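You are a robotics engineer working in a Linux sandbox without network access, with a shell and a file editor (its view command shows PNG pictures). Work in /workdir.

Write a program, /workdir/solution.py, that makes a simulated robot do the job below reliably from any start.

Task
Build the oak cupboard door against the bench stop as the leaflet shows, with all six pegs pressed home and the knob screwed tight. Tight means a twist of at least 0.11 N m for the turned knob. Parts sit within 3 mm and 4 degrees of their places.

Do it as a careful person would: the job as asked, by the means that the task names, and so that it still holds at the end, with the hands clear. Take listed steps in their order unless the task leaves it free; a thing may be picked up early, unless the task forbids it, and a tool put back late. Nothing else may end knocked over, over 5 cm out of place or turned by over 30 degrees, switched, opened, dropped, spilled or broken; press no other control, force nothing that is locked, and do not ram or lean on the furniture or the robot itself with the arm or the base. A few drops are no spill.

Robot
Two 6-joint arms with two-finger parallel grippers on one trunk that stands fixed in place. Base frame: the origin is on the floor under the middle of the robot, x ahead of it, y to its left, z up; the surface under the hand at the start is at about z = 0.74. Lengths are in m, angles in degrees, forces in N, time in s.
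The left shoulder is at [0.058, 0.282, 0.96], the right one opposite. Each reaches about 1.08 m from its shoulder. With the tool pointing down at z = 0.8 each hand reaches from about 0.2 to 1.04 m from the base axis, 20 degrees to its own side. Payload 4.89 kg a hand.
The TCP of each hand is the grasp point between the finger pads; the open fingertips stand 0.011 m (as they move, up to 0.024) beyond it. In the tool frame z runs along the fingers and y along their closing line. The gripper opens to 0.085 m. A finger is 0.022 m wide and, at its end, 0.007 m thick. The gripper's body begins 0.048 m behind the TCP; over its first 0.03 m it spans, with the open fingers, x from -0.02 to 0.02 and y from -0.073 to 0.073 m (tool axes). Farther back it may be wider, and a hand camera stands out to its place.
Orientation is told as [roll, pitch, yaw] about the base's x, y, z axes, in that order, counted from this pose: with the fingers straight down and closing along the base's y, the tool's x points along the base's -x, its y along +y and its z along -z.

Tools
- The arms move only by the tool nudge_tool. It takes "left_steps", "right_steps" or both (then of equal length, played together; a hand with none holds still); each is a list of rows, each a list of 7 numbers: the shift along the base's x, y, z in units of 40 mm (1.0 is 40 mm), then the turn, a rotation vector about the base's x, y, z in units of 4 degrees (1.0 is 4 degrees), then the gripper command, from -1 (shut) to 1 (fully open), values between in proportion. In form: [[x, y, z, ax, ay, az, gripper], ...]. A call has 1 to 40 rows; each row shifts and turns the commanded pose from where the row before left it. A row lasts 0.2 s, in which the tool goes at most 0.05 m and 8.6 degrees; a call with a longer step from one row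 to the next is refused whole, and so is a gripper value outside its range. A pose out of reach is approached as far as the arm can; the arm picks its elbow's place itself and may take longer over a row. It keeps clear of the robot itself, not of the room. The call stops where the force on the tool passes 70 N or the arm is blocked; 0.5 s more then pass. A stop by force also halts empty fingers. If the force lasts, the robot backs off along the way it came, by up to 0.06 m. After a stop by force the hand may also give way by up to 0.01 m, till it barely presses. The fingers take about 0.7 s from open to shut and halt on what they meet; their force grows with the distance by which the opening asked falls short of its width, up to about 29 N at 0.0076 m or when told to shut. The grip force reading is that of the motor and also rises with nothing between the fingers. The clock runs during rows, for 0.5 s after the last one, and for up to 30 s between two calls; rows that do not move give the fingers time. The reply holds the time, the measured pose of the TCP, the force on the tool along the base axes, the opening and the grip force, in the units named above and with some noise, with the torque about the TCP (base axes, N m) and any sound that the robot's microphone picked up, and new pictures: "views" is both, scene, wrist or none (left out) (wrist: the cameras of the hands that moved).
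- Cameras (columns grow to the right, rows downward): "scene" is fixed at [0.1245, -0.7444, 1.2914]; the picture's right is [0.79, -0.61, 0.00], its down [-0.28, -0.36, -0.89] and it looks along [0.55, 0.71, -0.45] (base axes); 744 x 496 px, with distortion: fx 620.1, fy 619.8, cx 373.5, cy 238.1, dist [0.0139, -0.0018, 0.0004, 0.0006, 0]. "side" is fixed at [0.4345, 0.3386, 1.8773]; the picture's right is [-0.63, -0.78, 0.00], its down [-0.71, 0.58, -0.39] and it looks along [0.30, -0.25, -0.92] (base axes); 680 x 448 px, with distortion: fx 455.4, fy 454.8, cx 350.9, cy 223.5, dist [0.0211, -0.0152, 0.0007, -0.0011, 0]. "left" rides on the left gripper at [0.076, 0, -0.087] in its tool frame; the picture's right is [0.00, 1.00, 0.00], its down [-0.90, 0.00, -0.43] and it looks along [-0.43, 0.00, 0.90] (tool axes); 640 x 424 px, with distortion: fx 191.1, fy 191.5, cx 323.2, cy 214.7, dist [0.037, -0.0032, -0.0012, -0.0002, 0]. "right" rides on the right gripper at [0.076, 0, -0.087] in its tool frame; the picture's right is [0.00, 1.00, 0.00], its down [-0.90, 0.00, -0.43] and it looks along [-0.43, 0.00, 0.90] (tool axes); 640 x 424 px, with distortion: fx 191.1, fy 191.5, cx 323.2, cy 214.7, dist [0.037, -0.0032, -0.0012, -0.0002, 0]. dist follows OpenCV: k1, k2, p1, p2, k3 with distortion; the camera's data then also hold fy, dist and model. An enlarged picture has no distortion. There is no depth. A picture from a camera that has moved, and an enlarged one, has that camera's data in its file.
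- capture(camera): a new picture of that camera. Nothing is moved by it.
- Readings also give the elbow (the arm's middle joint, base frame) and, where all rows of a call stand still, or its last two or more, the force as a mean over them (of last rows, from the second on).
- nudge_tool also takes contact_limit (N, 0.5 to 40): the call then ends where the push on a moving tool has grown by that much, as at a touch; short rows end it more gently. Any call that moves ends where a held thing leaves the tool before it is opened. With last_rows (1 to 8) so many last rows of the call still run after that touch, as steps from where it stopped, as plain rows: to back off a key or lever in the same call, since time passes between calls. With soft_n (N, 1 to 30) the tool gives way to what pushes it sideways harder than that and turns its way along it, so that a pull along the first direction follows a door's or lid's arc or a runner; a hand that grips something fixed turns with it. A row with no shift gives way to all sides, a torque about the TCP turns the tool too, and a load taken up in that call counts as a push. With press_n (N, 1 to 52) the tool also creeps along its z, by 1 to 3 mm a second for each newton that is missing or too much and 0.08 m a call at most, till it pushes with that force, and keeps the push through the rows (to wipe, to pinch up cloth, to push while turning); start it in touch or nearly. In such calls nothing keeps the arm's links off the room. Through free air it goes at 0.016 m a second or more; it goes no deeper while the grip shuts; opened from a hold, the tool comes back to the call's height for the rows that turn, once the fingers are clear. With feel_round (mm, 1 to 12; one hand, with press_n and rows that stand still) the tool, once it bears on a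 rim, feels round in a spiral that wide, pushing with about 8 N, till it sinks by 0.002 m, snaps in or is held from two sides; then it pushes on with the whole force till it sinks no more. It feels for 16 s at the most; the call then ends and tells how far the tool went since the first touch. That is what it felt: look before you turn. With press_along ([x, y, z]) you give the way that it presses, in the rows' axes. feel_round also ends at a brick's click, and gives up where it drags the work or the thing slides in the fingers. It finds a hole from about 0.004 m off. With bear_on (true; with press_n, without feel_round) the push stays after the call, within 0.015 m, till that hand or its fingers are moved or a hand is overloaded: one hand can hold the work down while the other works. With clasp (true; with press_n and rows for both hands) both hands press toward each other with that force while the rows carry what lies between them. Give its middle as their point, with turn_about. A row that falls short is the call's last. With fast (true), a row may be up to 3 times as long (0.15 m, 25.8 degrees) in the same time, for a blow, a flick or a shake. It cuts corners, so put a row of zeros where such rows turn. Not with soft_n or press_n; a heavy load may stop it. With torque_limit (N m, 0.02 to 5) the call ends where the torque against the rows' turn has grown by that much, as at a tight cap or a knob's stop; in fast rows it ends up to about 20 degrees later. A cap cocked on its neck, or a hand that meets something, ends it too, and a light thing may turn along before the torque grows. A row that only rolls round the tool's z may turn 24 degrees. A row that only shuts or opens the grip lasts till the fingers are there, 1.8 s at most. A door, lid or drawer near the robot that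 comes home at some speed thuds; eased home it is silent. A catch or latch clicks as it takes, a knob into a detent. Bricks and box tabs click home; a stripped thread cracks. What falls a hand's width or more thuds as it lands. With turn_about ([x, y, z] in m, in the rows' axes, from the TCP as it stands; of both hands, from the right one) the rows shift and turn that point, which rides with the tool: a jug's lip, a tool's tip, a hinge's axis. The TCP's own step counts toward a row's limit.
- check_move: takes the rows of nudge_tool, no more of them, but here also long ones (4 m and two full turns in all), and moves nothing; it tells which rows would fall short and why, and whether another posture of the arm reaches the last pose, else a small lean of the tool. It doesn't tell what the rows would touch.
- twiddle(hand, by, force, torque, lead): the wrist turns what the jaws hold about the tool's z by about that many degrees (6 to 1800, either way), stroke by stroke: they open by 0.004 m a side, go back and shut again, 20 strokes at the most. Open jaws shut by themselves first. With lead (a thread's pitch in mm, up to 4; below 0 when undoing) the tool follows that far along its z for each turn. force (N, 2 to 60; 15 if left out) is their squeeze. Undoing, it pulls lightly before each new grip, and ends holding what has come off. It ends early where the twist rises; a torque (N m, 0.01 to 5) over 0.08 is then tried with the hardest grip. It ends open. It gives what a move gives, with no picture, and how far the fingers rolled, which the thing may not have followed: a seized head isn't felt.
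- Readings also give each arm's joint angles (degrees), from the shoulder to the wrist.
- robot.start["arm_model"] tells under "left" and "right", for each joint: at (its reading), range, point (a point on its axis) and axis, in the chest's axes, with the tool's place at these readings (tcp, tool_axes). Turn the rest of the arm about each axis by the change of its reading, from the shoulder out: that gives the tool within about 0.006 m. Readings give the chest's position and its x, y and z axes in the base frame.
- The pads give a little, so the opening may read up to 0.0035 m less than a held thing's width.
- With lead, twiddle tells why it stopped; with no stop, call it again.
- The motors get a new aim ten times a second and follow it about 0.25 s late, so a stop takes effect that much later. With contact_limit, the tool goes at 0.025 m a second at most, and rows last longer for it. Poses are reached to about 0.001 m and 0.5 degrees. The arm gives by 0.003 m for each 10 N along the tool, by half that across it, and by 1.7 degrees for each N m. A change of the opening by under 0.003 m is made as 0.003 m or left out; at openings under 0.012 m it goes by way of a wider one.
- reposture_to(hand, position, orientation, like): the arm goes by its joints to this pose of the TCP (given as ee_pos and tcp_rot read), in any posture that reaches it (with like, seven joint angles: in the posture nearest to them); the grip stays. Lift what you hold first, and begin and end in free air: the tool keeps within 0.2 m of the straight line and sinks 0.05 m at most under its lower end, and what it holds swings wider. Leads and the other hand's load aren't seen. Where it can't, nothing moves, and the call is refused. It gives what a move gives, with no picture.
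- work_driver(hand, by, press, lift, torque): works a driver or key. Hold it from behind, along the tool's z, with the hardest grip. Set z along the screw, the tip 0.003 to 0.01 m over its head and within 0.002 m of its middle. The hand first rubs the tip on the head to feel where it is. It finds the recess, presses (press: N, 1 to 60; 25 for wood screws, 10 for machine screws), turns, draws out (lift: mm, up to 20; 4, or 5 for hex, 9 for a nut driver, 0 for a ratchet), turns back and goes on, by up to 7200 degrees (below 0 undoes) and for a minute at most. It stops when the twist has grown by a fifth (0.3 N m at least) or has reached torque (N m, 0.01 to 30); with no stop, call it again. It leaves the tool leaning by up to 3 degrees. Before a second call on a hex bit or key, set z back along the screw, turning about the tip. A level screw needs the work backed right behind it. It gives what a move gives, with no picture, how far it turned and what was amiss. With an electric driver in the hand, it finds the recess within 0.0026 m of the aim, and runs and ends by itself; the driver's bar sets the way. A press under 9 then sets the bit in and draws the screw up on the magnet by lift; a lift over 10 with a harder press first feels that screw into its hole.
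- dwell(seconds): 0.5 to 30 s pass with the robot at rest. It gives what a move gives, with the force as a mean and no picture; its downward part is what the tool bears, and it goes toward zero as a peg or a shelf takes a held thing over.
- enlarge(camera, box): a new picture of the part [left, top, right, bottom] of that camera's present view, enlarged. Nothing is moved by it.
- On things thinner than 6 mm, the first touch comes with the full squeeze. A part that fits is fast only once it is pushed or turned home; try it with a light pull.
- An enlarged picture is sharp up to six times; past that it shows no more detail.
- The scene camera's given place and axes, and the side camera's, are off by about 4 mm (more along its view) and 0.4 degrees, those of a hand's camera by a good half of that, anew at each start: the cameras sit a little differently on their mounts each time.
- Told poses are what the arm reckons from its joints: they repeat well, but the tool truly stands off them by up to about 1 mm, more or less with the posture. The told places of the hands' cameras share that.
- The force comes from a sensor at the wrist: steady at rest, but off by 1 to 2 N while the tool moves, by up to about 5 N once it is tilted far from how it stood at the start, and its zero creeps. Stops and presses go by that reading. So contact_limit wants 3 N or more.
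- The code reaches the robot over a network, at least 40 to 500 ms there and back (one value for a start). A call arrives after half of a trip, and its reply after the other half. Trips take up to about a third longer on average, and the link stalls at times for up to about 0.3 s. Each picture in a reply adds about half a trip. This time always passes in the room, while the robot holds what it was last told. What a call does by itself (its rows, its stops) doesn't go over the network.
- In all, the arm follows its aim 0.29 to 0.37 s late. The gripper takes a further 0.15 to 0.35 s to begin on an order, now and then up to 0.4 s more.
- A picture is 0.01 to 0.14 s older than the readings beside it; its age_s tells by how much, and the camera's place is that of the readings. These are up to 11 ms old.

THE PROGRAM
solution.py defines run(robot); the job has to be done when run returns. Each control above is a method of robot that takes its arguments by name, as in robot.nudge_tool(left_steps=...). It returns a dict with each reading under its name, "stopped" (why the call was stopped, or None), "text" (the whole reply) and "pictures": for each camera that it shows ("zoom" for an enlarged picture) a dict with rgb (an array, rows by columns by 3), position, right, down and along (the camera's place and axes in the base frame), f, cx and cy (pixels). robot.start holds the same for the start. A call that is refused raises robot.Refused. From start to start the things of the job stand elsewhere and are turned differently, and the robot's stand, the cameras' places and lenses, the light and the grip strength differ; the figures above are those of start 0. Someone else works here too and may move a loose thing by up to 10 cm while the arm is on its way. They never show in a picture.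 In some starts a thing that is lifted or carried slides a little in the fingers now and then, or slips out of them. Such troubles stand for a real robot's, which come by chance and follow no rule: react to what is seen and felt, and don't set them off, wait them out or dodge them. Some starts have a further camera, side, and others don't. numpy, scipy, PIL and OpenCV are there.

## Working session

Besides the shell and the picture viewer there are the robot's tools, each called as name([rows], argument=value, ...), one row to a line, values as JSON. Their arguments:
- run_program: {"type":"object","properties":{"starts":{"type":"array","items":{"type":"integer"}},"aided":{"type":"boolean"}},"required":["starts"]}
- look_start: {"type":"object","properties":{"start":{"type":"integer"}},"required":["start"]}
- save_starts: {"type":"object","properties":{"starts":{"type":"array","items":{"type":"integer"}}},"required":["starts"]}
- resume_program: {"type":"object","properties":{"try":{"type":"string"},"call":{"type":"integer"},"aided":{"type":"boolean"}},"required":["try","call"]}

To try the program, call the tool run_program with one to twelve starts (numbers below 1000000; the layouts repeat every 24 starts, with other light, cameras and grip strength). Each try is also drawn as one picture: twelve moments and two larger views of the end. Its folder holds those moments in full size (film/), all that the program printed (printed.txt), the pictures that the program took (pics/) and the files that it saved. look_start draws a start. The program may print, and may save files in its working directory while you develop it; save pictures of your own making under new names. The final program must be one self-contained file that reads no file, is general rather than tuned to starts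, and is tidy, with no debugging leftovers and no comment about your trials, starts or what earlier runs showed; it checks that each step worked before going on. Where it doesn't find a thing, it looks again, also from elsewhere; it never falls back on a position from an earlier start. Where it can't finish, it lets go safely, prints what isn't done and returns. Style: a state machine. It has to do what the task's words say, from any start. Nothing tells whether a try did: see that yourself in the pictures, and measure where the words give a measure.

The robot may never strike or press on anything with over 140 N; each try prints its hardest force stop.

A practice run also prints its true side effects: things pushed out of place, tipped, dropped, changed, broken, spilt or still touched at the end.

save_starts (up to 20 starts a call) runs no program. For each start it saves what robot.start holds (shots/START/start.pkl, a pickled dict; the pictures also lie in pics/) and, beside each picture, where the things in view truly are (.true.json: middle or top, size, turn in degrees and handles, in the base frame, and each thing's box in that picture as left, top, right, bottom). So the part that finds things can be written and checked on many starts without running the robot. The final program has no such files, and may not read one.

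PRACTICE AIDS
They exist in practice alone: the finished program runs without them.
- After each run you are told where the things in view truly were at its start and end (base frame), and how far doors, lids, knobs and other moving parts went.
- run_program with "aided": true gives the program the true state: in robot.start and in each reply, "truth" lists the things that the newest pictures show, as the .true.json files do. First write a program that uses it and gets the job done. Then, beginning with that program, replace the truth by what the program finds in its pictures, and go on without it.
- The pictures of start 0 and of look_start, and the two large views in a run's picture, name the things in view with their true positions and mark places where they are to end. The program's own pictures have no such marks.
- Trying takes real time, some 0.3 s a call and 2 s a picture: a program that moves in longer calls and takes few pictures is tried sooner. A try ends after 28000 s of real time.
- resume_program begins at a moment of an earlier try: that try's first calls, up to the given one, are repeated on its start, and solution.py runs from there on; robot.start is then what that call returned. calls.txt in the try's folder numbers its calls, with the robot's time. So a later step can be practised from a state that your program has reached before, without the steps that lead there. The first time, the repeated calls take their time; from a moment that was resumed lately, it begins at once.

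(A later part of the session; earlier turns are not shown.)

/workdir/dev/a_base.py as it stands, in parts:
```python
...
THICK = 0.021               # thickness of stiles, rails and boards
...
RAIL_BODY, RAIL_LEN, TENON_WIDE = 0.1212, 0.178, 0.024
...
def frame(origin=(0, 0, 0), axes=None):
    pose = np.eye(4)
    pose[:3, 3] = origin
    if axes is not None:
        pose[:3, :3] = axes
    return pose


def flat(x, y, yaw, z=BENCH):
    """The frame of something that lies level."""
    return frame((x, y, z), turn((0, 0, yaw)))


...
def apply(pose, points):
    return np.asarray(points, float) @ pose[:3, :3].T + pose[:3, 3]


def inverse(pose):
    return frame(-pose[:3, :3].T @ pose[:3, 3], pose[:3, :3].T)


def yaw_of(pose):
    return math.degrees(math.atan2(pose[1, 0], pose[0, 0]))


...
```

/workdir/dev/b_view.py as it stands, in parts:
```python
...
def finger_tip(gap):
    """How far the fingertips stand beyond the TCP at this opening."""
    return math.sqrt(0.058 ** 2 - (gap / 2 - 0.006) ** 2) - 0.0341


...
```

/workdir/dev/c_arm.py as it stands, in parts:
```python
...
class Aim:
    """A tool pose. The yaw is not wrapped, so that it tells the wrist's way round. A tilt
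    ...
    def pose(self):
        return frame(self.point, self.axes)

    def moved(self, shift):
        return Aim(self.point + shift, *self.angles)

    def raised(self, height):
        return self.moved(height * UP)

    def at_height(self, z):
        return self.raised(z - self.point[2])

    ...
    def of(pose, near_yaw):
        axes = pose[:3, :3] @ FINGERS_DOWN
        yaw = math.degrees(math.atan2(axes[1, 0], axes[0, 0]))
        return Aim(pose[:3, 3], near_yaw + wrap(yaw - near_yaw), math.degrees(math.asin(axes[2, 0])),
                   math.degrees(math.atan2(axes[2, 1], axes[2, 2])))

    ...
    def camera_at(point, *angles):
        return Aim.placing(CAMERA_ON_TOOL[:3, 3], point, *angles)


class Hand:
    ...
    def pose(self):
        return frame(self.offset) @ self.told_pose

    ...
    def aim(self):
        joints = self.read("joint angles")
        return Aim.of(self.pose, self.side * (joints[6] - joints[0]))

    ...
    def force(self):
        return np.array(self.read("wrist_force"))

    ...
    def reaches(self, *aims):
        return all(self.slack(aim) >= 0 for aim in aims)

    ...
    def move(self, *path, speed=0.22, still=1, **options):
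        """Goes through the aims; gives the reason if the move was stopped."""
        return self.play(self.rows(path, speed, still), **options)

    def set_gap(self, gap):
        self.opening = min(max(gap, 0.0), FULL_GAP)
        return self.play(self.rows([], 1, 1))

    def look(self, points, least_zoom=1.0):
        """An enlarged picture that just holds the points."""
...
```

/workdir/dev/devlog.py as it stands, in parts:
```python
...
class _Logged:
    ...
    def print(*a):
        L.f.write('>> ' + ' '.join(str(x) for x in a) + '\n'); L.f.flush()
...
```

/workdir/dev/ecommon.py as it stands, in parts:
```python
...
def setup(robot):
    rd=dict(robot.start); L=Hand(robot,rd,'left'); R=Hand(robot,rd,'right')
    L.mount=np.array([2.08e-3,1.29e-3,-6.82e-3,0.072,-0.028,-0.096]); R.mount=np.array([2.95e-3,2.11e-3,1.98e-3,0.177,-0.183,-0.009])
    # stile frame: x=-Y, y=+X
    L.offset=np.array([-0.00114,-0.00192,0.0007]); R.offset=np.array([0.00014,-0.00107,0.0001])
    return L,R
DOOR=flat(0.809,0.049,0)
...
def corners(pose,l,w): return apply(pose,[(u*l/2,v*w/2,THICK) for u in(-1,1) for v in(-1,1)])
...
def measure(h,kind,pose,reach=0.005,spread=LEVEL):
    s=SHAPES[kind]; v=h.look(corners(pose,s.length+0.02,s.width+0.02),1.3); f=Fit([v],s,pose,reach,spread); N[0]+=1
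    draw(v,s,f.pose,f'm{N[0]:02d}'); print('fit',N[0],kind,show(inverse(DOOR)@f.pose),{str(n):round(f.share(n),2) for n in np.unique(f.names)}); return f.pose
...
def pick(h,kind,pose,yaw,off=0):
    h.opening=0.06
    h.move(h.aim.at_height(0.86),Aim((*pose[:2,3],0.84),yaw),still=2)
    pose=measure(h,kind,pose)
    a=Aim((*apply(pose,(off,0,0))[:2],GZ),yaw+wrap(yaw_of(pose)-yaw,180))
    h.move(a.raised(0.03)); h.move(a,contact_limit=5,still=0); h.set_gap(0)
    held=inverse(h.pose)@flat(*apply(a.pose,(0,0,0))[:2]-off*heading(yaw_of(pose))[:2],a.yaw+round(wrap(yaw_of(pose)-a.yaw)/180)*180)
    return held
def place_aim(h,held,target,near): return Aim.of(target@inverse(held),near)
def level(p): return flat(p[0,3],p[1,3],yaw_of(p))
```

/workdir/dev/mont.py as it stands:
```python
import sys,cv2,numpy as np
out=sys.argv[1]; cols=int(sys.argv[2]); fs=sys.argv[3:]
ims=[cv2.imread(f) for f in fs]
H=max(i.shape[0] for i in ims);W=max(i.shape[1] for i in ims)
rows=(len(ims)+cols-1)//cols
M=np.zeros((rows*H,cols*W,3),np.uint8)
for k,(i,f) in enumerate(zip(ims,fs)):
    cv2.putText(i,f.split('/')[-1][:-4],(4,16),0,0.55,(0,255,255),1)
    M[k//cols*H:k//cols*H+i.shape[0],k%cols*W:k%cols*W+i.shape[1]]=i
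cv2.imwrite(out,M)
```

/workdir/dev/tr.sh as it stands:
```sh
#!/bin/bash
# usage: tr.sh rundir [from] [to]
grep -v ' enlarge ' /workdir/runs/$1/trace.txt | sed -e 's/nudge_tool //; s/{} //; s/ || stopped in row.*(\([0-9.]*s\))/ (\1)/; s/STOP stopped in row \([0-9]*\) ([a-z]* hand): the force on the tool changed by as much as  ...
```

```bash
cd /workdir/runs/009_start0; cat > /tmp/g.py <<'E'
import pickle,cv2,numpy as np,sys
sys.path.insert(0,'/workdir/dev')
ims=[]
for k in range(3):
    rgb,f,c,cam,tool,gap=pickle.load(open(f'g{k}.pkl','rb'))
    # rectify onto the vertical plane through the tool axis facing the camera (plane y=const)
    s=4000; W,H=1000,1000
    u,w=np.meshgrid((np.arange(W)-W/2)/s,(H-np.arange(H))/s-0.04)
    P=np.stack([tool[0,3]+u,np.full_like(u,tool[1,3]),tool[2,3]+w],-1)
    L=(P-cam[:3,3])@cam[:3,:3]
    px=f*L[...,:2]/L[...,2:]+c
    im=cv2.remap(rgb,px[...,0].astype('f'),px[...,1].astype('f'),cv2.INTER_LINEAR)
    im=np.clip((im/255.)**0.6*255,0,255).astype('u1').copy()
    for mm in range(-120,121,20):
        x=int(W/2+mm*4); cv2.line(im,(x,0),(x,H),(255,255,0),1); cv2.putText(im,str(mm),(x+2,14),0,0.5,(255,0,0),1)
    for mm in range(-40,201,20):
        y=int(H-(mm+40)*4); cv2.line(im,(0,y),(W,y),(255,255,0),1); cv2.putText(im,str(mm),(2,y-2),0,0.5,(255,0,0),1)
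    print(cam[:3,3],tool[:3,3],gap)
    cv2.imwrite(f'gp{k}.png',im[...,::-1])
E
python3 /tmp/g.py; python3 /workdir/dev/mont.py /tmp/m.png 2 m02.png m03.png m04.png m05.png
```

```text
[ 0.61619482 -0.36041711  0.92974062] [0.61976 0.02018 0.9301 ] 0.0
[ 0.61619451 -0.36031742  0.92974049] [0.61966 0.02008 0.9301 ] 0.0129
[ 0.61619451 -0.36031742  0.92974049] [0.61966 0.02008 0.9301 ] 0.0548
```

View /workdir/runs/009_start0/gp0.png

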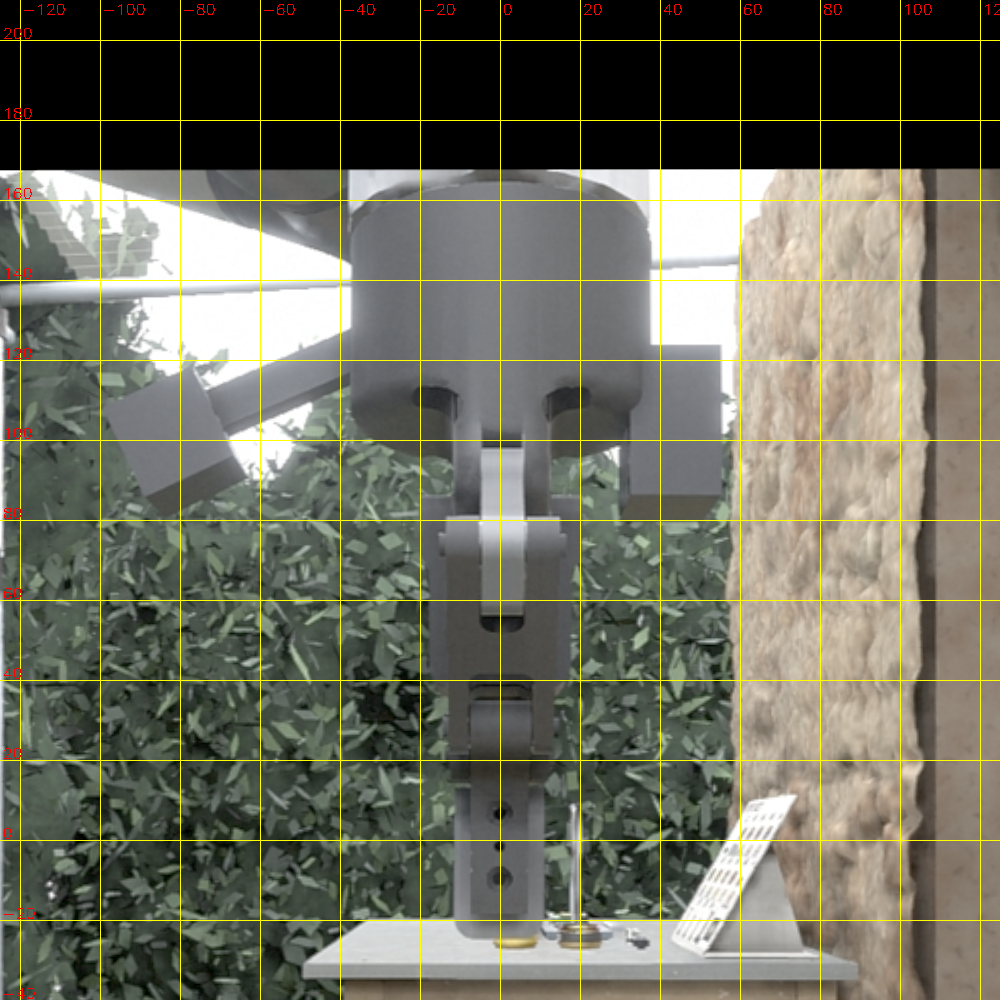

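View /workdir/runs/009_start0/gp1.png

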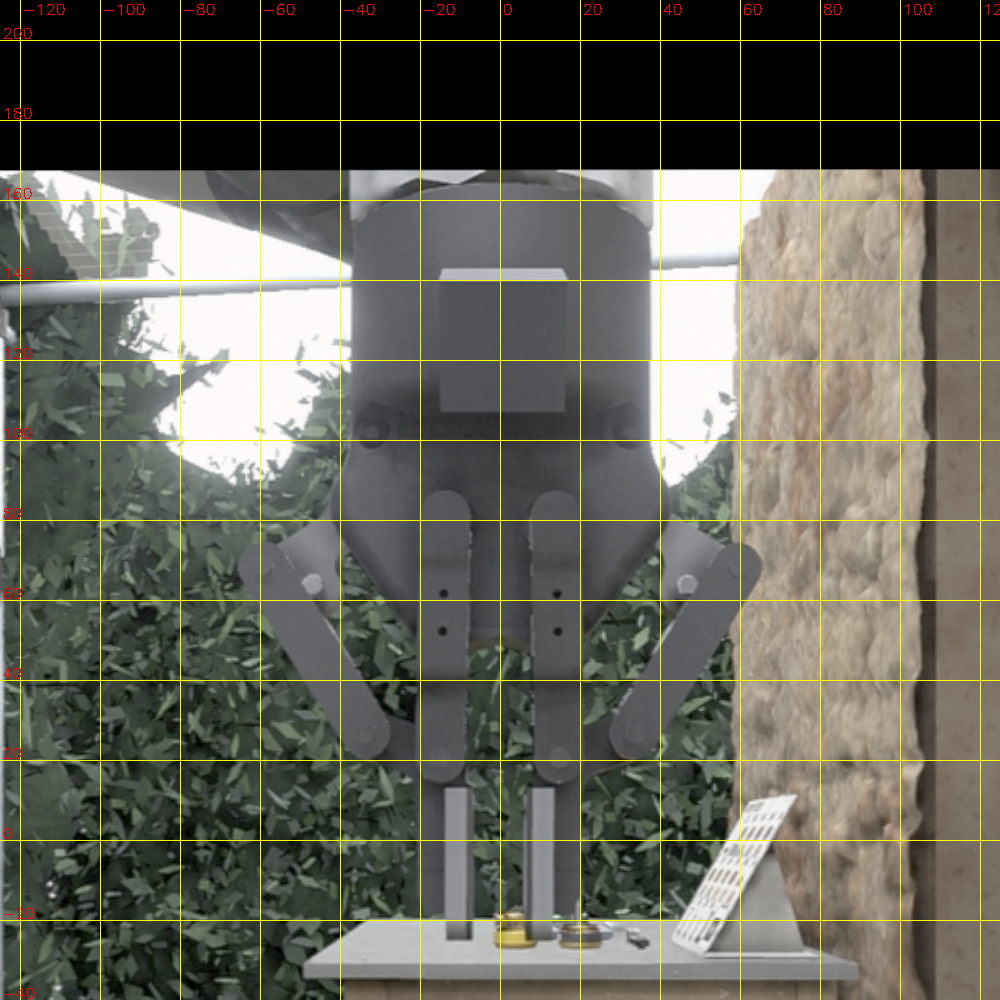

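View /workdir/runs/009_start0/gp2.png

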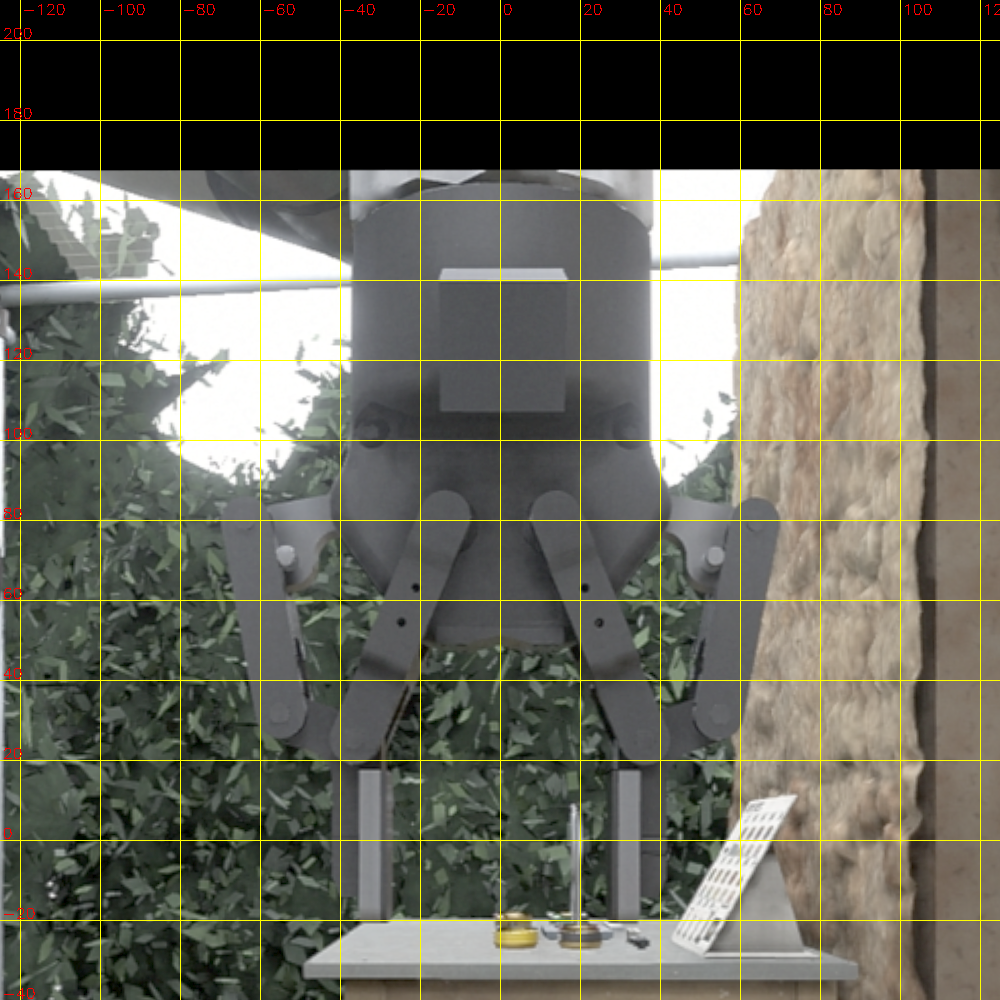

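View /tmp/m.png

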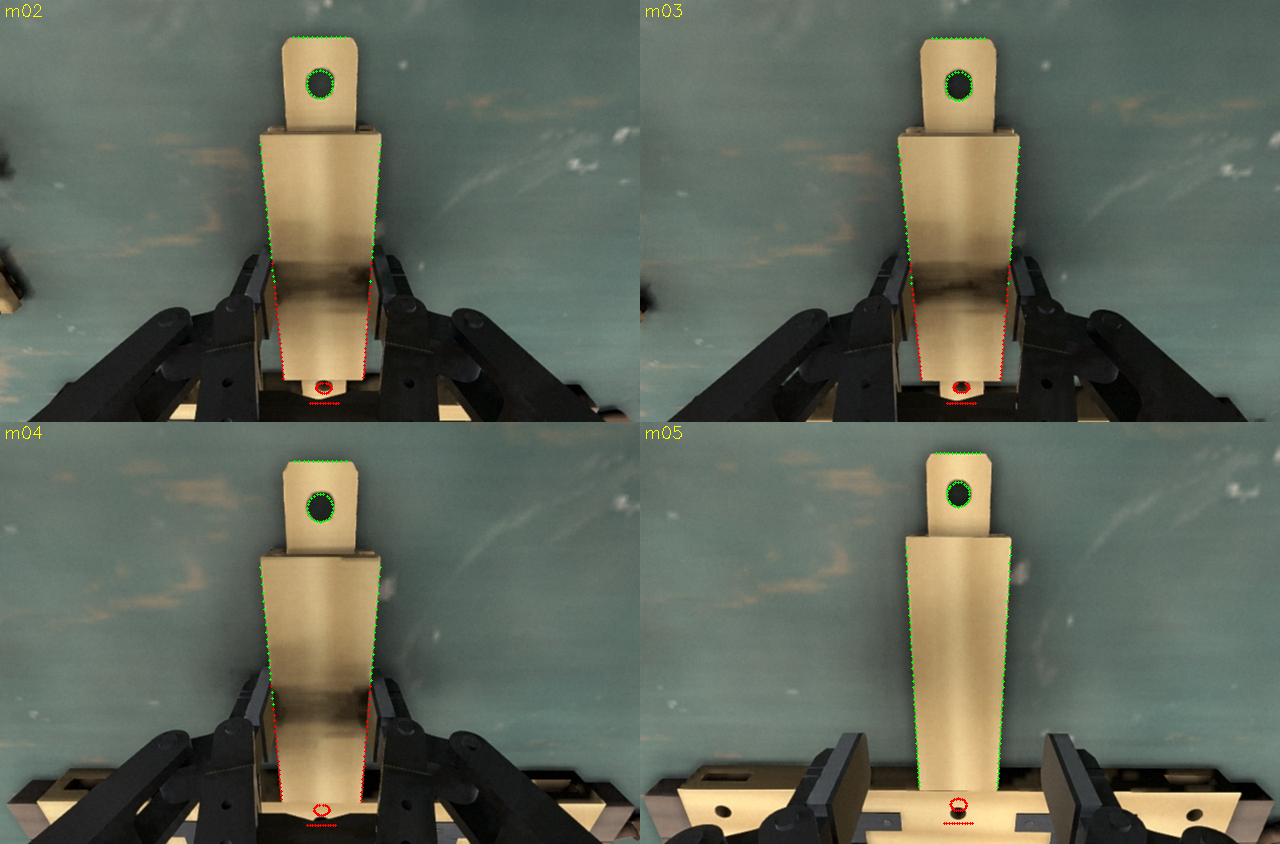

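```bash
cd /workdir/dev
cat >> ecommon.py <<'E'
def keep(name,v,**k):
    pickle.dump(dict(rgb=v.rgb,f=v.f,centre=v.centre,pose=v.pose,tool=v.tool,gap=v.gap,**k),open(name+'.pkl','wb')); cv2.imwrite(name+'.png',v.rgb[...,::-1])
E
cat > e6.py <<'E'
def run(robot):
    L,R=setup(robot); h=L; h.opening=0.085
    h.move(h.aim.at_height(0.88))
    rails=[flat(0.676,0.403,84),flat(0.897,0.421,100),DOOR@flat(-0.06,0,0,0)]
    for k,p in enumerate(rails):
        for s in (-1,1):
            eye=apply(p,(0,s*0.13,0.17)); a=Aim.camera_at(eye,yaw_of(p))
            if not h.reaches(a): print('unreach',k,s); continue
            h.move(a,still=2); keep(f'gr{k}{s}',h.look(corners(p,0.2,0.07)),part=p)
    for k,(x,y,t) in enumerate(((0.745,0.424,65),(0.853,0.239,-71),(0.915,0.289,35))):
        a=Aim.camera_at((x-0.03,y,0.74+0.17),0)
        h.move(a,still=2); keep(f'pg{k}',h.look(corners(flat(x,y,0),0.05,0.05)),part=flat(x,y,t))
    a=Aim.camera_at((0.80,0.34,0.74+0.2),0); h.move(a,still=2); keep('rack',h.look(corners(flat(0.80,0.34,0),0.1,0.15)))
    a=Aim.camera_at((0.70,0.34,0.74+0.16),0,20); h.move(a,still=2); keep('rack2',h.look(corners(flat(0.80,0.34,0),0.1,0.15)))
    h.move(Aim((0.6,0.4,0.92)))
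    h=R
    h.move(Aim((0.85,-0.2,0.92)),still=2); keep('kn0',h.look(corners(flat(0.9,-0.2,0),0.25,0.25)))
E
cat a_base.py b_view.py c_arm.py ecommon.py e6.py devlog.py > ../solution.py; tail -3 ../runs/009_start0/calls.txt | cut -c1-200
```

```text
29 62.3 s nudge_tool
30 64.2 s nudge_tool
31 64.7 s enlarge
```

resume_program(try="009_start0", call=30)

```text
start 0: the program ran to its end; ended at 106 s after 22 calls; force stops 0; side effects: none; picture: runs/010_start0/film.png
truly, at the start (base frame, m): closing stile middle [0.544, 0.102, 0.755], turned 91.0 degrees; end rail middle [0.676, 0.403, 0.75], turned -6.0 degrees; middle rail middle [0.686, 0.007, 0.75], turned -59.0 degrees; end rail middle [0.897, 0.421, 0.75], turned 10.0 degrees; tongued board middle [0.57, -0.21, 0.75], turned 174.0 degrees; tongued board middle [0.566, -0.334, 0.75], turned -141.0 degrees; tongued board middle [0.658, -0.135, 0.75], turned 87.0 degrees; tongued board middle [0.685, -0.285, 0.75], turned -110.0 degrees; tongued board middle [0.73, -0.157, 0.75], turned -87.0 degrees; tongued board middle [0.883, -0.37, 0.75], turned -29.0 degrees; joint peg middle [0.745, 0.424, 0.747], turned 65.0 degrees; joint peg middle [0.853, 0.239, 0.747], turned -71.0 degrees; joint peg middle [0.779, 0.295, 0.762], turned -90.0 degrees; joint peg middle [0.821, 0.385, 0.762], turned -90.0 degrees; joint peg middle [0.821, 0.34, 0.762], turned -90.0 degrees; joint peg middle [0.915, 0.289, 0.747], turned 35.0 degrees
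truly, at the end (base frame, m): closing stile middle [0.544, 0.102, 0.755], turned 91.0 degrees; end rail middle [0.676, 0.403, 0.75], turned -6.0 degrees; middle rail middle [0.75, 0.05, 0.75], turned -90.0 degrees; end rail middle [0.897, 0.421, 0.75], turned 10.0 degrees; tongued board middle [0.57, -0.21, 0.75], turned 174.0 degrees; tongued board middle [0.566, -0.334, 0.75], turned -141.0 degrees; tongued board middle [0.658, -0.135, 0.75], turned 87.0 degrees; tongued board middle [0.685, -0.285, 0.75], turned -110.0 degrees; tongued board middle [0.73, -0.157, 0.75], turned -87.0 degrees; tongued board middle [0.883, -0.37, 0.75], turned -29.0 degrees; joint peg middle [0.745, 0.424, 0.747], turned 65.0 degrees; joint peg middle [0.853, 0.239, 0.747], turned -71.0 degrees; joint peg middle [0.779, 0.295, 0.762], turned -90.0 degrees; joint peg middle [0.821, 0.385, 0.762], turned -90.0 degrees; joint peg middle [0.821, 0.34, 0.762], turned -90.0 degrees; joint peg middle [0.915, 0.289, 0.747], turned 35.0 degrees
```

```bash
cd /workdir/runs/010_start0; grep '>>' trace.txt; python3 /workdir/dev/mont.py /tmp/m.png 2 gr*.png;  python3 /workdir/dev/mont.py /tmp/m2.png 3 pg?.png rack*.png kn0.png
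```

```text
>> unreach 1 -1
>> unreach 2 -1
```

View /tmp/m.png

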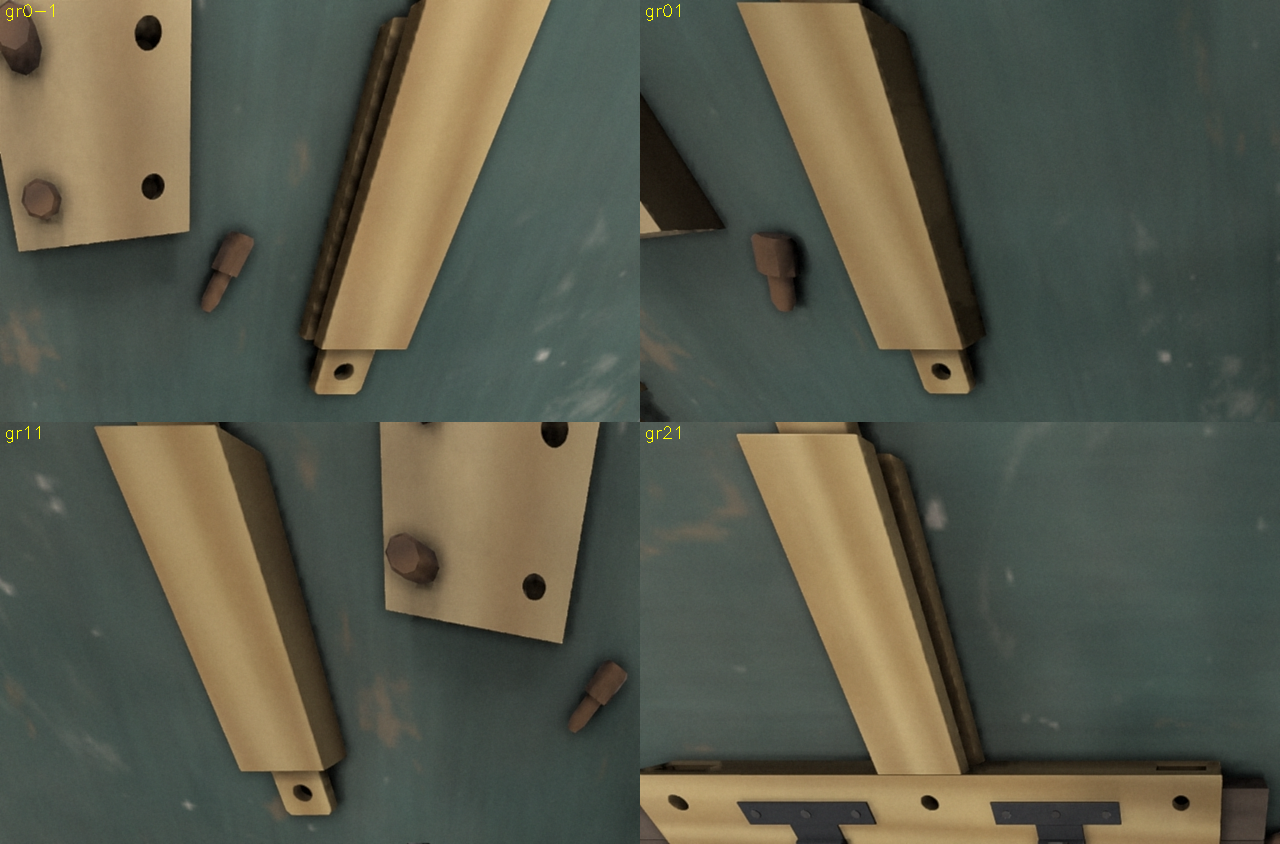

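View /tmp/m2.png

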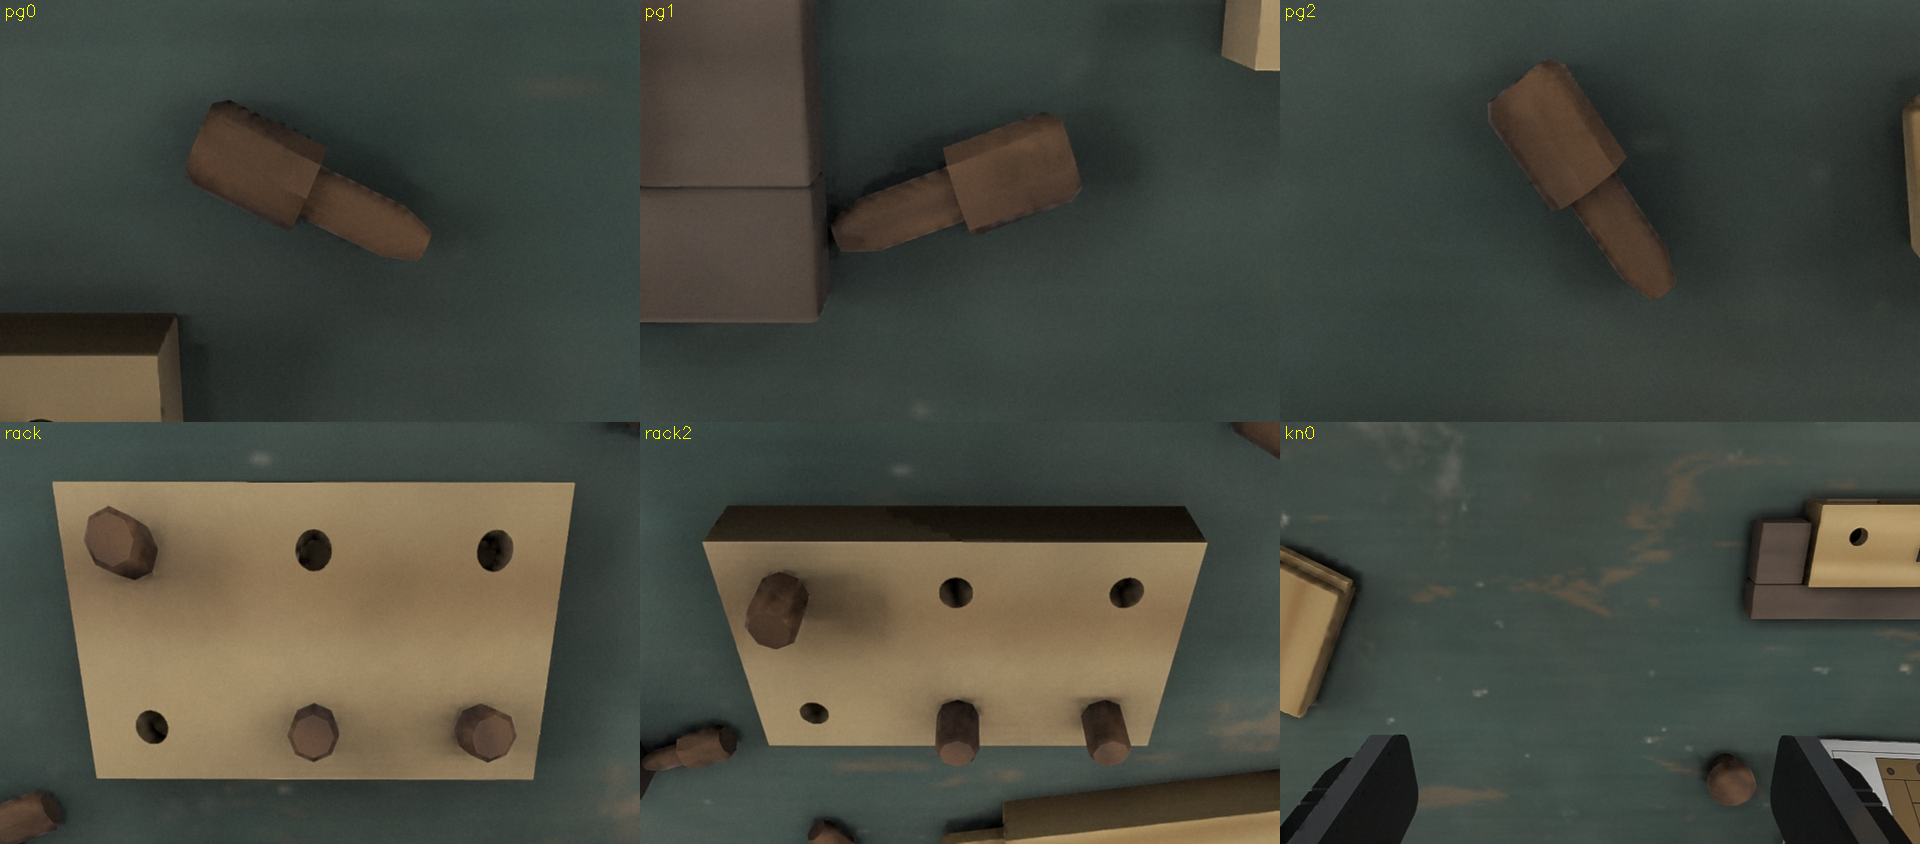

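```bash
cd /workdir/dev; cat > e7.py <<'E'
def rail_in(h,pose,yaw,Y):
    held=pick(h,'rail',pose,yaw)
    t=DOOR@flat(-RAIL_LEN/2-0.005,Y,0,0); a=place_aim(h,held,t,0)
    h.move(h.aim.raised(0.05),a.raised(0.05),a.raised(0.008))
    h.move(a.raised(-0.003),contact_limit=5,still=0); h.move(still=2)
    p=measure(h,'rail',level(h.pose@held)); held=inverse(h.pose)@p
    a=place_aim(h,held,t,0); h.move(a.raised(0.0003))
    h.move(a.moved((0.040,0,0.0003)),contact_limit=10)
    p=measure(h,'rail',level(h.pose@held))
    h.set_gap(0.06); h.move(h.aim.raised(0.06),still=2)
    p=measure(h,'rail',p)
def run(robot):
    L,R=setup(robot); h=L; h.opening=0.06
    rail_in(h,flat(0.676,0.403,84),84,0.125)
    rail_in(h,flat(0.897,0.421,-80),-80,-0.125)
    h.move(Aim.camera_at((0.80,0.049,0.74+0.22),0,10),still=2); h.set_gap(0.085)
    p=measure(h,'stile',DOOR@flat(0.02,0,-90,0))
    hole=apply(p,(0,-0.005,THICK)); print('hole',hole)
    h.opening=0.03
    h.move(Aim((0.821,0.34,0.86)),still=2); keep('pp0',h.look(corners(flat(0.821,0.34,0),0.06,0.06)))
    a=Aim((0.821,0.34,0.768+finger_tip(0.0126)))
    h.move(a.raised(0.02)); h.move(a,contact_limit=5); h.set_gap(0); h.move(still=2)
    h.move(a.raised(0.01),speed=0.02,still=3); h.move(a.raised(0.04),still=3)
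    keep('pp1',h.look(apply(h.pose,[(u,v,w) for u in(-.02,.02) for v in (-.02,.02) for w in(0,0.055)])))
    b=Aim((*hole[:2],a.point[2]-0.003))
    h.move(a.raised(0.05),b.raised(0.05),b.raised(0.024),still=2)
    keep('pp2',h.look(apply(h.pose,[(u,v,w) for u in(-.02,.02) for v in (-.02,.02) for w in(0,0.055)])))
    for k in range(9):
        h.move(b.raised(0.021-0.003*k),speed=0.02,still=3)
        if h.force[2]>35: break
    keep('pp3',h.look(apply(h.pose,[(u,v,w) for u in(-.02,.02) for v in (-.02,.02) for w in(0,0.055)])))
    h.set_gap(0.03); h.move(b.raised(0.03)); h.set_gap(0); h.move(b.raised(0.005),contact_limit=5,still=0)
    for k in range(6):
        h.move(Aim.of(frame(h.offset)@h.commanded,0).raised(-0.002),speed=0.02,still=3)
        if h.force[2]>35: break
    h.move(b.raised(0.06))
E
cat a_base.py b_view.py c_arm.py ecommon.py e7.py devlog.py > ../solution.py
```

```text
(no output)
```

resume_program(try="009_start0", call=30)

```text
start 0: the program ran to its end; ended at 188 s after 65 calls; force stops 0; side effects: none; picture: runs/011_start0/film.png
truly, at the start (base frame, m): closing stile middle [0.544, 0.102, 0.755], turned 91.0 degrees; end rail middle [0.676, 0.403, 0.75], turned -6.0 degrees; middle rail middle [0.686, 0.007, 0.75], turned -59.0 degrees; end rail middle [0.897, 0.421, 0.75], turned 10.0 degrees; tongued board middle [0.57, -0.21, 0.75], turned 174.0 degrees; tongued board middle [0.566, -0.334, 0.75], turned -141.0 degrees; tongued board middle [0.658, -0.135, 0.75], turned 87.0 degrees; tongued board middle [0.685, -0.285, 0.75], turned -110.0 degrees; tongued board middle [0.73, -0.157, 0.75], turned -87.0 degrees; tongued board middle [0.883, -0.37, 0.75], turned -29.0 degrees; joint peg middle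 [0.745, 0.424, 0.747], turned 65.0 degrees; joint peg middle [0.853, 0.239, 0.747], turned -71.0 degrees; joint peg middle [0.779, 0.295, 0.762], turned -90.0 degrees; joint peg middle [0.821, 0.385, 0.762], turned -90.0 degrees; joint peg middle [0.821, 0.34, 0.762], turned -90.0 degrees; joint peg middle [0.915, 0.289, 0.747], turned 35.0 degrees
truly, at the end (base frame, m): closing stile middle [0.544, 0.102, 0.755], turned 91.0 degrees; end rail middle [0.75, 0.176, 0.75], turned -90.0 degrees; middle rail middle [0.75, 0.05, 0.75], turned -90.0 degrees; end rail middle [0.72, -0.063, 0.75], turned 92.0 degrees; tongued board middle [0.57, -0.21, 0.75], turned 174.0 degrees; tongued board middle [0.566, -0.334, 0.75], turned -141.0 degrees; tongued board middle [0.657, -0.137, 0.75], turned 87.0 degrees; tongued board middle [0.685, -0.285, 0.75], turned -110.0 degrees; tongued board middle [0.73, -0.157, 0.75], turned -87.0 degrees; tongued board middle [0.883, -0.37, 0.75], turned -29.0 degrees; joint peg middle [0.745, 0.424, 0.747], turned 65.0 degrees; joint peg middle [0.853, 0.239, 0.747], turned -71.0 degrees; joint peg middle [0.78, 0.296, 0.762], turned -89.0 degrees; joint peg middle [0.821, 0.386, 0.762], turned -90.0 degrees; joint peg middle [0.826, 0.051, 0.76], turned -76.0 degrees; joint peg middle [0.915, 0.289, 0.747], turned 35.0 degrees
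```

```bash
cd /workdir/dev; W=200 ./tr.sh 011_start0; cd ../runs/011_start0;  python3 /workdir/dev/mont.py /tmp/m.png 3 m0[5-9].png pp?.png
```

```text
#1 L n16 d[-79.5,354.4,13.9] g0.41 -> [0.6777,0.4044,0.8389] [0.1,0.2,83.5] F[-0.7,-0.4,0.1] gap 0.0603 gf 0.1 t=68.5
>> fit 1 rail -134.0 353.0 0.0 yaw 83.69 pitch 0.0 {'back': 1.0,'hole': 0.58,'left': 0.97,'right': 0.97}
#3 L n3 d[-1.2,-0.8,-44.7] g0.41 -> [0.676,0.4038,0.7942] [0.0,-0.2,83.5] F[-0.4,0.6,0.3] gap 0.0603 gf 0.1 t=71.0
#4 {cl5} L n1 d[0.1,0.0,-29.9] g0.41 -> [0.6761,0.4038,0.7637] [0.0,-0.2,83.5] F[-0.1,0.1,-0.5] gap 0.0603 gf 0.0 t=73.4
#5 L n1 d[0.0,0.0,0.0] g-1.00 -> [0.6761,0.4038,0.7639] [0.0,-0.2,83.5] F[-0.7,0.3,-0.3] gap 0.04 gf 28.5 t=76.0
#6 L n17 d[39.9,-227.9,7.8] g-1.00 -> [0.7157,0.1758,0.7711] [-0.1,-0.2,-0.3] F[-0.6,-0.4,-1.1] gap 0.04 gf 28.6 t=80.6
#7 {cl5} L n1 d[0.1,0.1,-10.7] g-1.00 -> [0.7158,0.1758,0.7639] [0.0,-0.2,-0.2] F[0.1,0.1,-0.4] gap 0.04 gf 28.5 t=82.5 TOUCH
#8 L n2 d[0.0,0.0,0.0] g-1.00 -> [0.7157,0.1758,0.7639] [-0.1,-0.2,-0.3] F[-0.4,0.0,-0.8] gap 0.04 gf 28.5 t=84.0
>> fit 2 rail -94.5 125.3 0.0 yaw -0.28 pitch 0.0 {'back': 0.5,'hole': 0.5,'left': 0.88,'right': 0.79}
#10 L n2 d[0.4,-0.3,0.3] g-1.00 -> [0.7157,0.1758,0.7639] [0.0,-0.2,0.3] F[0.3,0.0,-1.3] gap 0.04 gf 28.6 t=86.2
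#11 {cl10} L n2 d[40.2,-0.1,0.1] g-1.00 -> [0.7507,0.1762,0.7641] [0.0,0.2,0.2] F[0.6,-0.3,0.2] gap 0.04 gf 28.5 t=89.2 TOUCH
>> fit 3 rail -59.9 125.7 0.0 yaw 0.09 pitch 0.0 {'back': 0.75,'hole': 0.75,'left': 0.94,'right': 0.83}
#13 L n1 d[0.0,0.0,0.0] g0.41 -> [0.7506,0.1762,0.7641] [0.0,0.1,0.2] F[-0.1,0.0,-0.1] gap 0.0603 gf 0.1 t=91.6
#14 L n4 d[-0.1,0.0,60.0] g0.41 -> [0.7507,0.176,0.8238] [0.0,0.1,0.2] F[0.3,-0.8,0.0] gap 0.0603 gf 0.1 t=93.5
>> fit 4 rail -59.8 125.8 0.0 yaw 0.06 pitch 0.0 {'back': 1.0,'hole': 0.42,'left': 0.97,'right': 0.95}
#16 L n15 d[147.5,246.8,15.3] g0.41 -> [0.8982,0.4225,0.8389] [0.0,-0.2,-79.9] F[0.6,0.1,-0.4] gap 0.0603 gf 0.1 t=98.4
>> fit 5 rail 87.4 371.0 0.0 yaw -79.59 pitch 0.0 {'back': 0.17,'hole': 0.76,'left': 0.95,'right': 0.9}
#18 L n3 d[-0.6,-0.9,-44.7] g0.41 -> [0.8977,0.4219,0.7946] [-0.1,-0.2,-79.9] F[0.2,0.0,0.0] gap 0.0603 gf 0.1 t=100.9
#19 {cl5} L n1 d[-0.1,0.0,-30.0] g0.41 -> [0.8979,0.422,0.7644] [0.0,-0.2,-79.9] F[0.2,0.1,0.5] gap 0.0603 gf 0.1 t=103.2
#20 L n1 d[0.0,0.0,0.0] g-1.00 -> [0.8979,0.422,0.7644] [0.0,-0.2,-79.6] F[0.7,0.2,-0.1] gap 0.04 gf 28.7 t=105.6
#21 L n17 d[-181.6,-495.7,8.0] g-1.00 -> [0.7169,-0.0746,0.7735] [0.0,0.2,-0.1] F[0.7,0.2,2.8] gap 0.04 gf 28.7 t=110.1
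#22 {cl5} L n1 d[-0.3,0.3,-11.4] g-1.00 -> [0.7167,-0.0743,0.7721] [-0.2,0.1,-0.1] F[0.0,-0.7,1.5] gap 0.04 gf 28.5 t=111.7 TOUCH
#23 L n2 d[0.0,0.0,0.0] g-1.00 -> [0.7168,-0.0743,0.7722] [-0.2,0.1,-0.1] F[-0.6,-0.6,0.7] gap 0.04 gf 28.1 t=113.2
>> fit 6 rail -92.7 -127.9 0.0 yaw -1.40 pitch 0.0 {'back': 1.0,'hole': 0.12,'left': 0.0,'right': 0.44}
#25 L n2 d[-1.3,2.9,0.4] g-1.00 -> [0.7151,-0.0714,0.7721] [-0.2,0.1,1.5] F[0.6,-0.8,-0.2] gap 0.04 gf 28.6 t=115.6
#26 {cl10} L n2 d[40.1,-0.0,0.1] g-1.00 -> [0.7222,-0.0715,0.7724] [0.1,-0.2,1.4] F[1.1,0.7,0.9] gap 0.04 gf 28.8 t=117.4 TOUCH
>> fit 7 rail -88.9 -125.5 0.0 yaw -0.31 pitch 0.0 {'back': 0.92,'hole': 0.29,'left': 0.0,'right': 0.31}
#28 L n1 d[0.0,0.0,0.0] g0.41 -> [0.7217,-0.0716,0.7724] [0.1,-0.1,1.5] F[0.5,0.5,0.4] gap 0.0603 gf 0.1 t=119.9
#29 L n4 d[-0.3,-0.1,60.0] g0.41 -> [0.7212,-0.0716,0.8326] [0.1,-0.1,1.5] F[0.9,0.2,-0.5] gap 0.0603 gf 0.1 t=121.8
>> fit 8 rail -89.6 -124.3 0.0 yaw -0.05 pitch 0.0 {'back': 0.58,'hole': 0.0,'left': 0.0,'right': 0.1}
#31 L n8 d[169.6,122.5,54.3] g0.41 -> [0.8912,0.0519,0.8864] [-0.1,-10.0,0.1] F[0.4,-0.8,-0.1] gap 0.0603 gf 0.1 t=125.3
#32 L n1 d[0.0,0.0,0.0] g1.00 -> [0.8911,0.0517,0.8865] [-0.1,-10.0,0.1] F[0.6,-0.7,0.0] gap 0.0851 gf 0.1 t=127.1
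>> fit 9 stile 20.7 0.8 0.0 yaw -89.99 pitch 0.0 {'back': 1.0,'front': 0.5,'hole': 0.86,'left': 0.84,'right': 0.77}
>> hole [0.82465178 0.04980292 0.761     ]
#34 L n10 d[-69.0,290.5,-27.3] g-0.29 -> [0.8216,0.342,0.8593] [-0.1,0.3,0.0] F[-0.3,-0.3,-0.7] gap 0.03 gf 0.0 t=131.0
#36 L n3 d[0.2,-0.0,-48.1] g-0.29 -> [0.8217,0.3419,0.8111] [0.0,-0.2,0.0] F[0.2,-0.2,-0.5] gap 0.03 gf 0.0 t=133.5
#37 {cl5} L n2 d[0.2,0.0,-20.0] g-0.29 -> [0.8217,0.342,0.791] [0.0,-0.2,0.0] F[0.1,-0.5,0.0] gap 0.03 gf 0.0 t=135.6
#38 L n1 d[0.0,0.0,0.0] g-1.00 -> [0.8217,0.342,0.7912] [0.0,-0.2,0.0] F[0.0,-0.6,-0.3] gap 0.0133 gf 28.9 t=137.3
#39 L n2 d[0.0,0.0,0.0] g-1.00 -> [0.8217,0.342,0.7912] [0.0,-0.2,0.0] F[0.2,-0.4,-0.4] gap 0.0133 gf 29.2 t=138.9
#40 L n7 d[0.3,-0.1,10.0] g-1.00 -> [0.8222,0.3417,0.801] [0.0,-0.2,0.0] F[0.5,0.2,-0.4] gap 0.0133 gf 28.5 t=141.4
#41 L n4 d[-0.0,0.1,30.1] g-1.00 -> [0.8227,0.3418,0.8314] [-0.1,0.4,0.0] F[0.1,-0.4,-0.5] gap 0.0133 gf 29.0 t=143.4
#43 L n12 d[3.5,-290.2,-19.1] g-1.00 -> [0.8258,0.0519,0.8125] [-0.1,0.1,0.0] F[0.0,-0.5,-0.1] gap 0.0133 gf 28.5 t=147.6
#45 L n4 d[-0.0,-0.1,-3.1] g-1.00 -> [0.8257,0.0516,0.8097] [-0.1,0.1,0.0] F[0.0,-0.6,0.0] gap 0.0133 gf 28.8 t=150.3
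#46 L n4 d[0.0,0.0,-3.2] g-1.00 -> [0.8258,0.0516,0.8063] [-0.1,0.1,0.0] F[0.4,0.0,0.5] gap 0.0133 gf 28.3 t=152.3
#47 L n4 d[-0.0,0.0,-3.0] g-1.00 -> [0.8262,0.0517,0.8033] [-0.1,0.1,0.0] F[0.3,-0.5,0.8] gap 0.0133 gf 29.0 t=154.2
#48 L n4 d[-0.1,0.0,-3.0] g-1.00 -> [0.8261,0.0516,0.8013] [-0.1,0.1,0.0] F[-0.5,-0.2,2.6] gap 0.0133 gf 29.0 t=156.1
#49 L n4 d[-0.1,0.0,-3.4] g-1.00 -> [0.8263,0.0515,0.7987] [-0.1,0.1,0.0] F[-1.1,0.1,4.0] gap 0.0133 gf 29.1 t=158.1
#50 L n4 d[-0.2,0.1,-3.5] g-1.00 -> [0.826,0.0514,0.7955] [0.2,-0.2,0.0] F[-0.7,-1.1,3.1] gap 0.0133 gf 28.8 t=160.1
#51 L n4 d[-0.1,0.1,-3.5] g-1.00 -> [0.8258,0.0512,0.7938] [0.2,-0.4,0.0] F[0.7,-1.4,7.3] gap 0.0133 gf 28.7 t=162.0
#52 L n4 d[0.0,0.0,-3.0] g-1.00 -> [0.8263,0.0511,0.7924] [0.1,-0.5,0.0] F[-0.4,-1.1,9.6] gap 0.0133 gf 28.3 t=163.9
#53 L n4 d[0.0,0.0,-3.0] g-1.00 -> [0.8263,0.051,0.7891] [0.2,-0.5,0.0] F[0.2,-0.3,10.2] gap 0.0133 gf 28.4 t=165.8 || heard: snap
#55 L n1 d[0.0,0.0,0.0] g-0.29 -> [0.8263,0.051,0.789] [0.2,-0.5,0.0] F[0.1,0.8,0.1] gap 0.03 gf 0.1 t=168.9
#56 L n2 d[-0.5,0.7,29.2] g-0.29 -> [0.8251,0.0522,0.8125] [0.1,0.4,0.0] F[-0.1,0.1,-0.5] gap 0.03 gf 0.0 t=170.4
#57 L n1 d[0.0,0.0,0.0] g-1.00 -> [0.8251,0.0522,0.8126] [0.1,0.4,0.0] F[0.0,0.4,-0.3] gap 0.0 gf 23.1 t=172.5
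#58 {cl5} L n1 d[0.7,-0.5,-19.3] g-1.00 -> [0.8254,0.0522,0.8013] [0.1,0.5,0.0] F[0.3,0.9,0.7] gap 0.0 gf 19.0 t=174.4 TOUCH
#59 L n4 d[0.0,0.0,-2.0] g-1.00 -> [0.8255,0.0521,0.8012] [0.1,0.4,0.0] F[-0.5,0.8,3.3] gap 0.0 gf 19.7 t=176.3
#60 L n4 d[0.0,0.0,-2.0] g-1.00 -> [0.8256,0.0521,0.8011] [0.1,0.3,0.0] F[-1.4,1.2,7.1] gap 0.0 gf 18.5 t=178.2
#61 L n4 d[0.0,0.0,-2.0] g-1.00 -> [0.8257,0.0521,0.801] [0.1,0.3,0.0] F[-2.7,1.6,11.0] gap 0.0 gf 18.9 t=180.1
#62 L n4 d[0.0,0.0,-2.0] g-1.00 -> [0.8257,0.0521,0.801] [0.1,0.3,0.0] F[-3.8,2.3,14.5] gap 0.0 gf 18.6 t=182.1
#63 L n4 d[0.0,0.0,-2.0] g-1.00 -> [0.8258,0.0521,0.8009] [0.1,0.3,0.0] F[-5.0,2.7,18.1] gap 0.0 gf 19.2 t=184.0
#64 L n4 d[0.0,0.0,-2.0] g-1.00 -> [0.8259,0.052,0.8009] [0.1,0.2,0.0] F[-5.9,3.1,21.7] gap 0.0 gf 18.9 t=185.9
#65 L n3 d[0.4,-0.4,58.2] g-1.00 -> [0.8257,0.052,0.8476] [-0.2,-0.2,0.0] F[0.7,-0.1,-1.2] gap 0.0 gf 22.9 t=187.6
```

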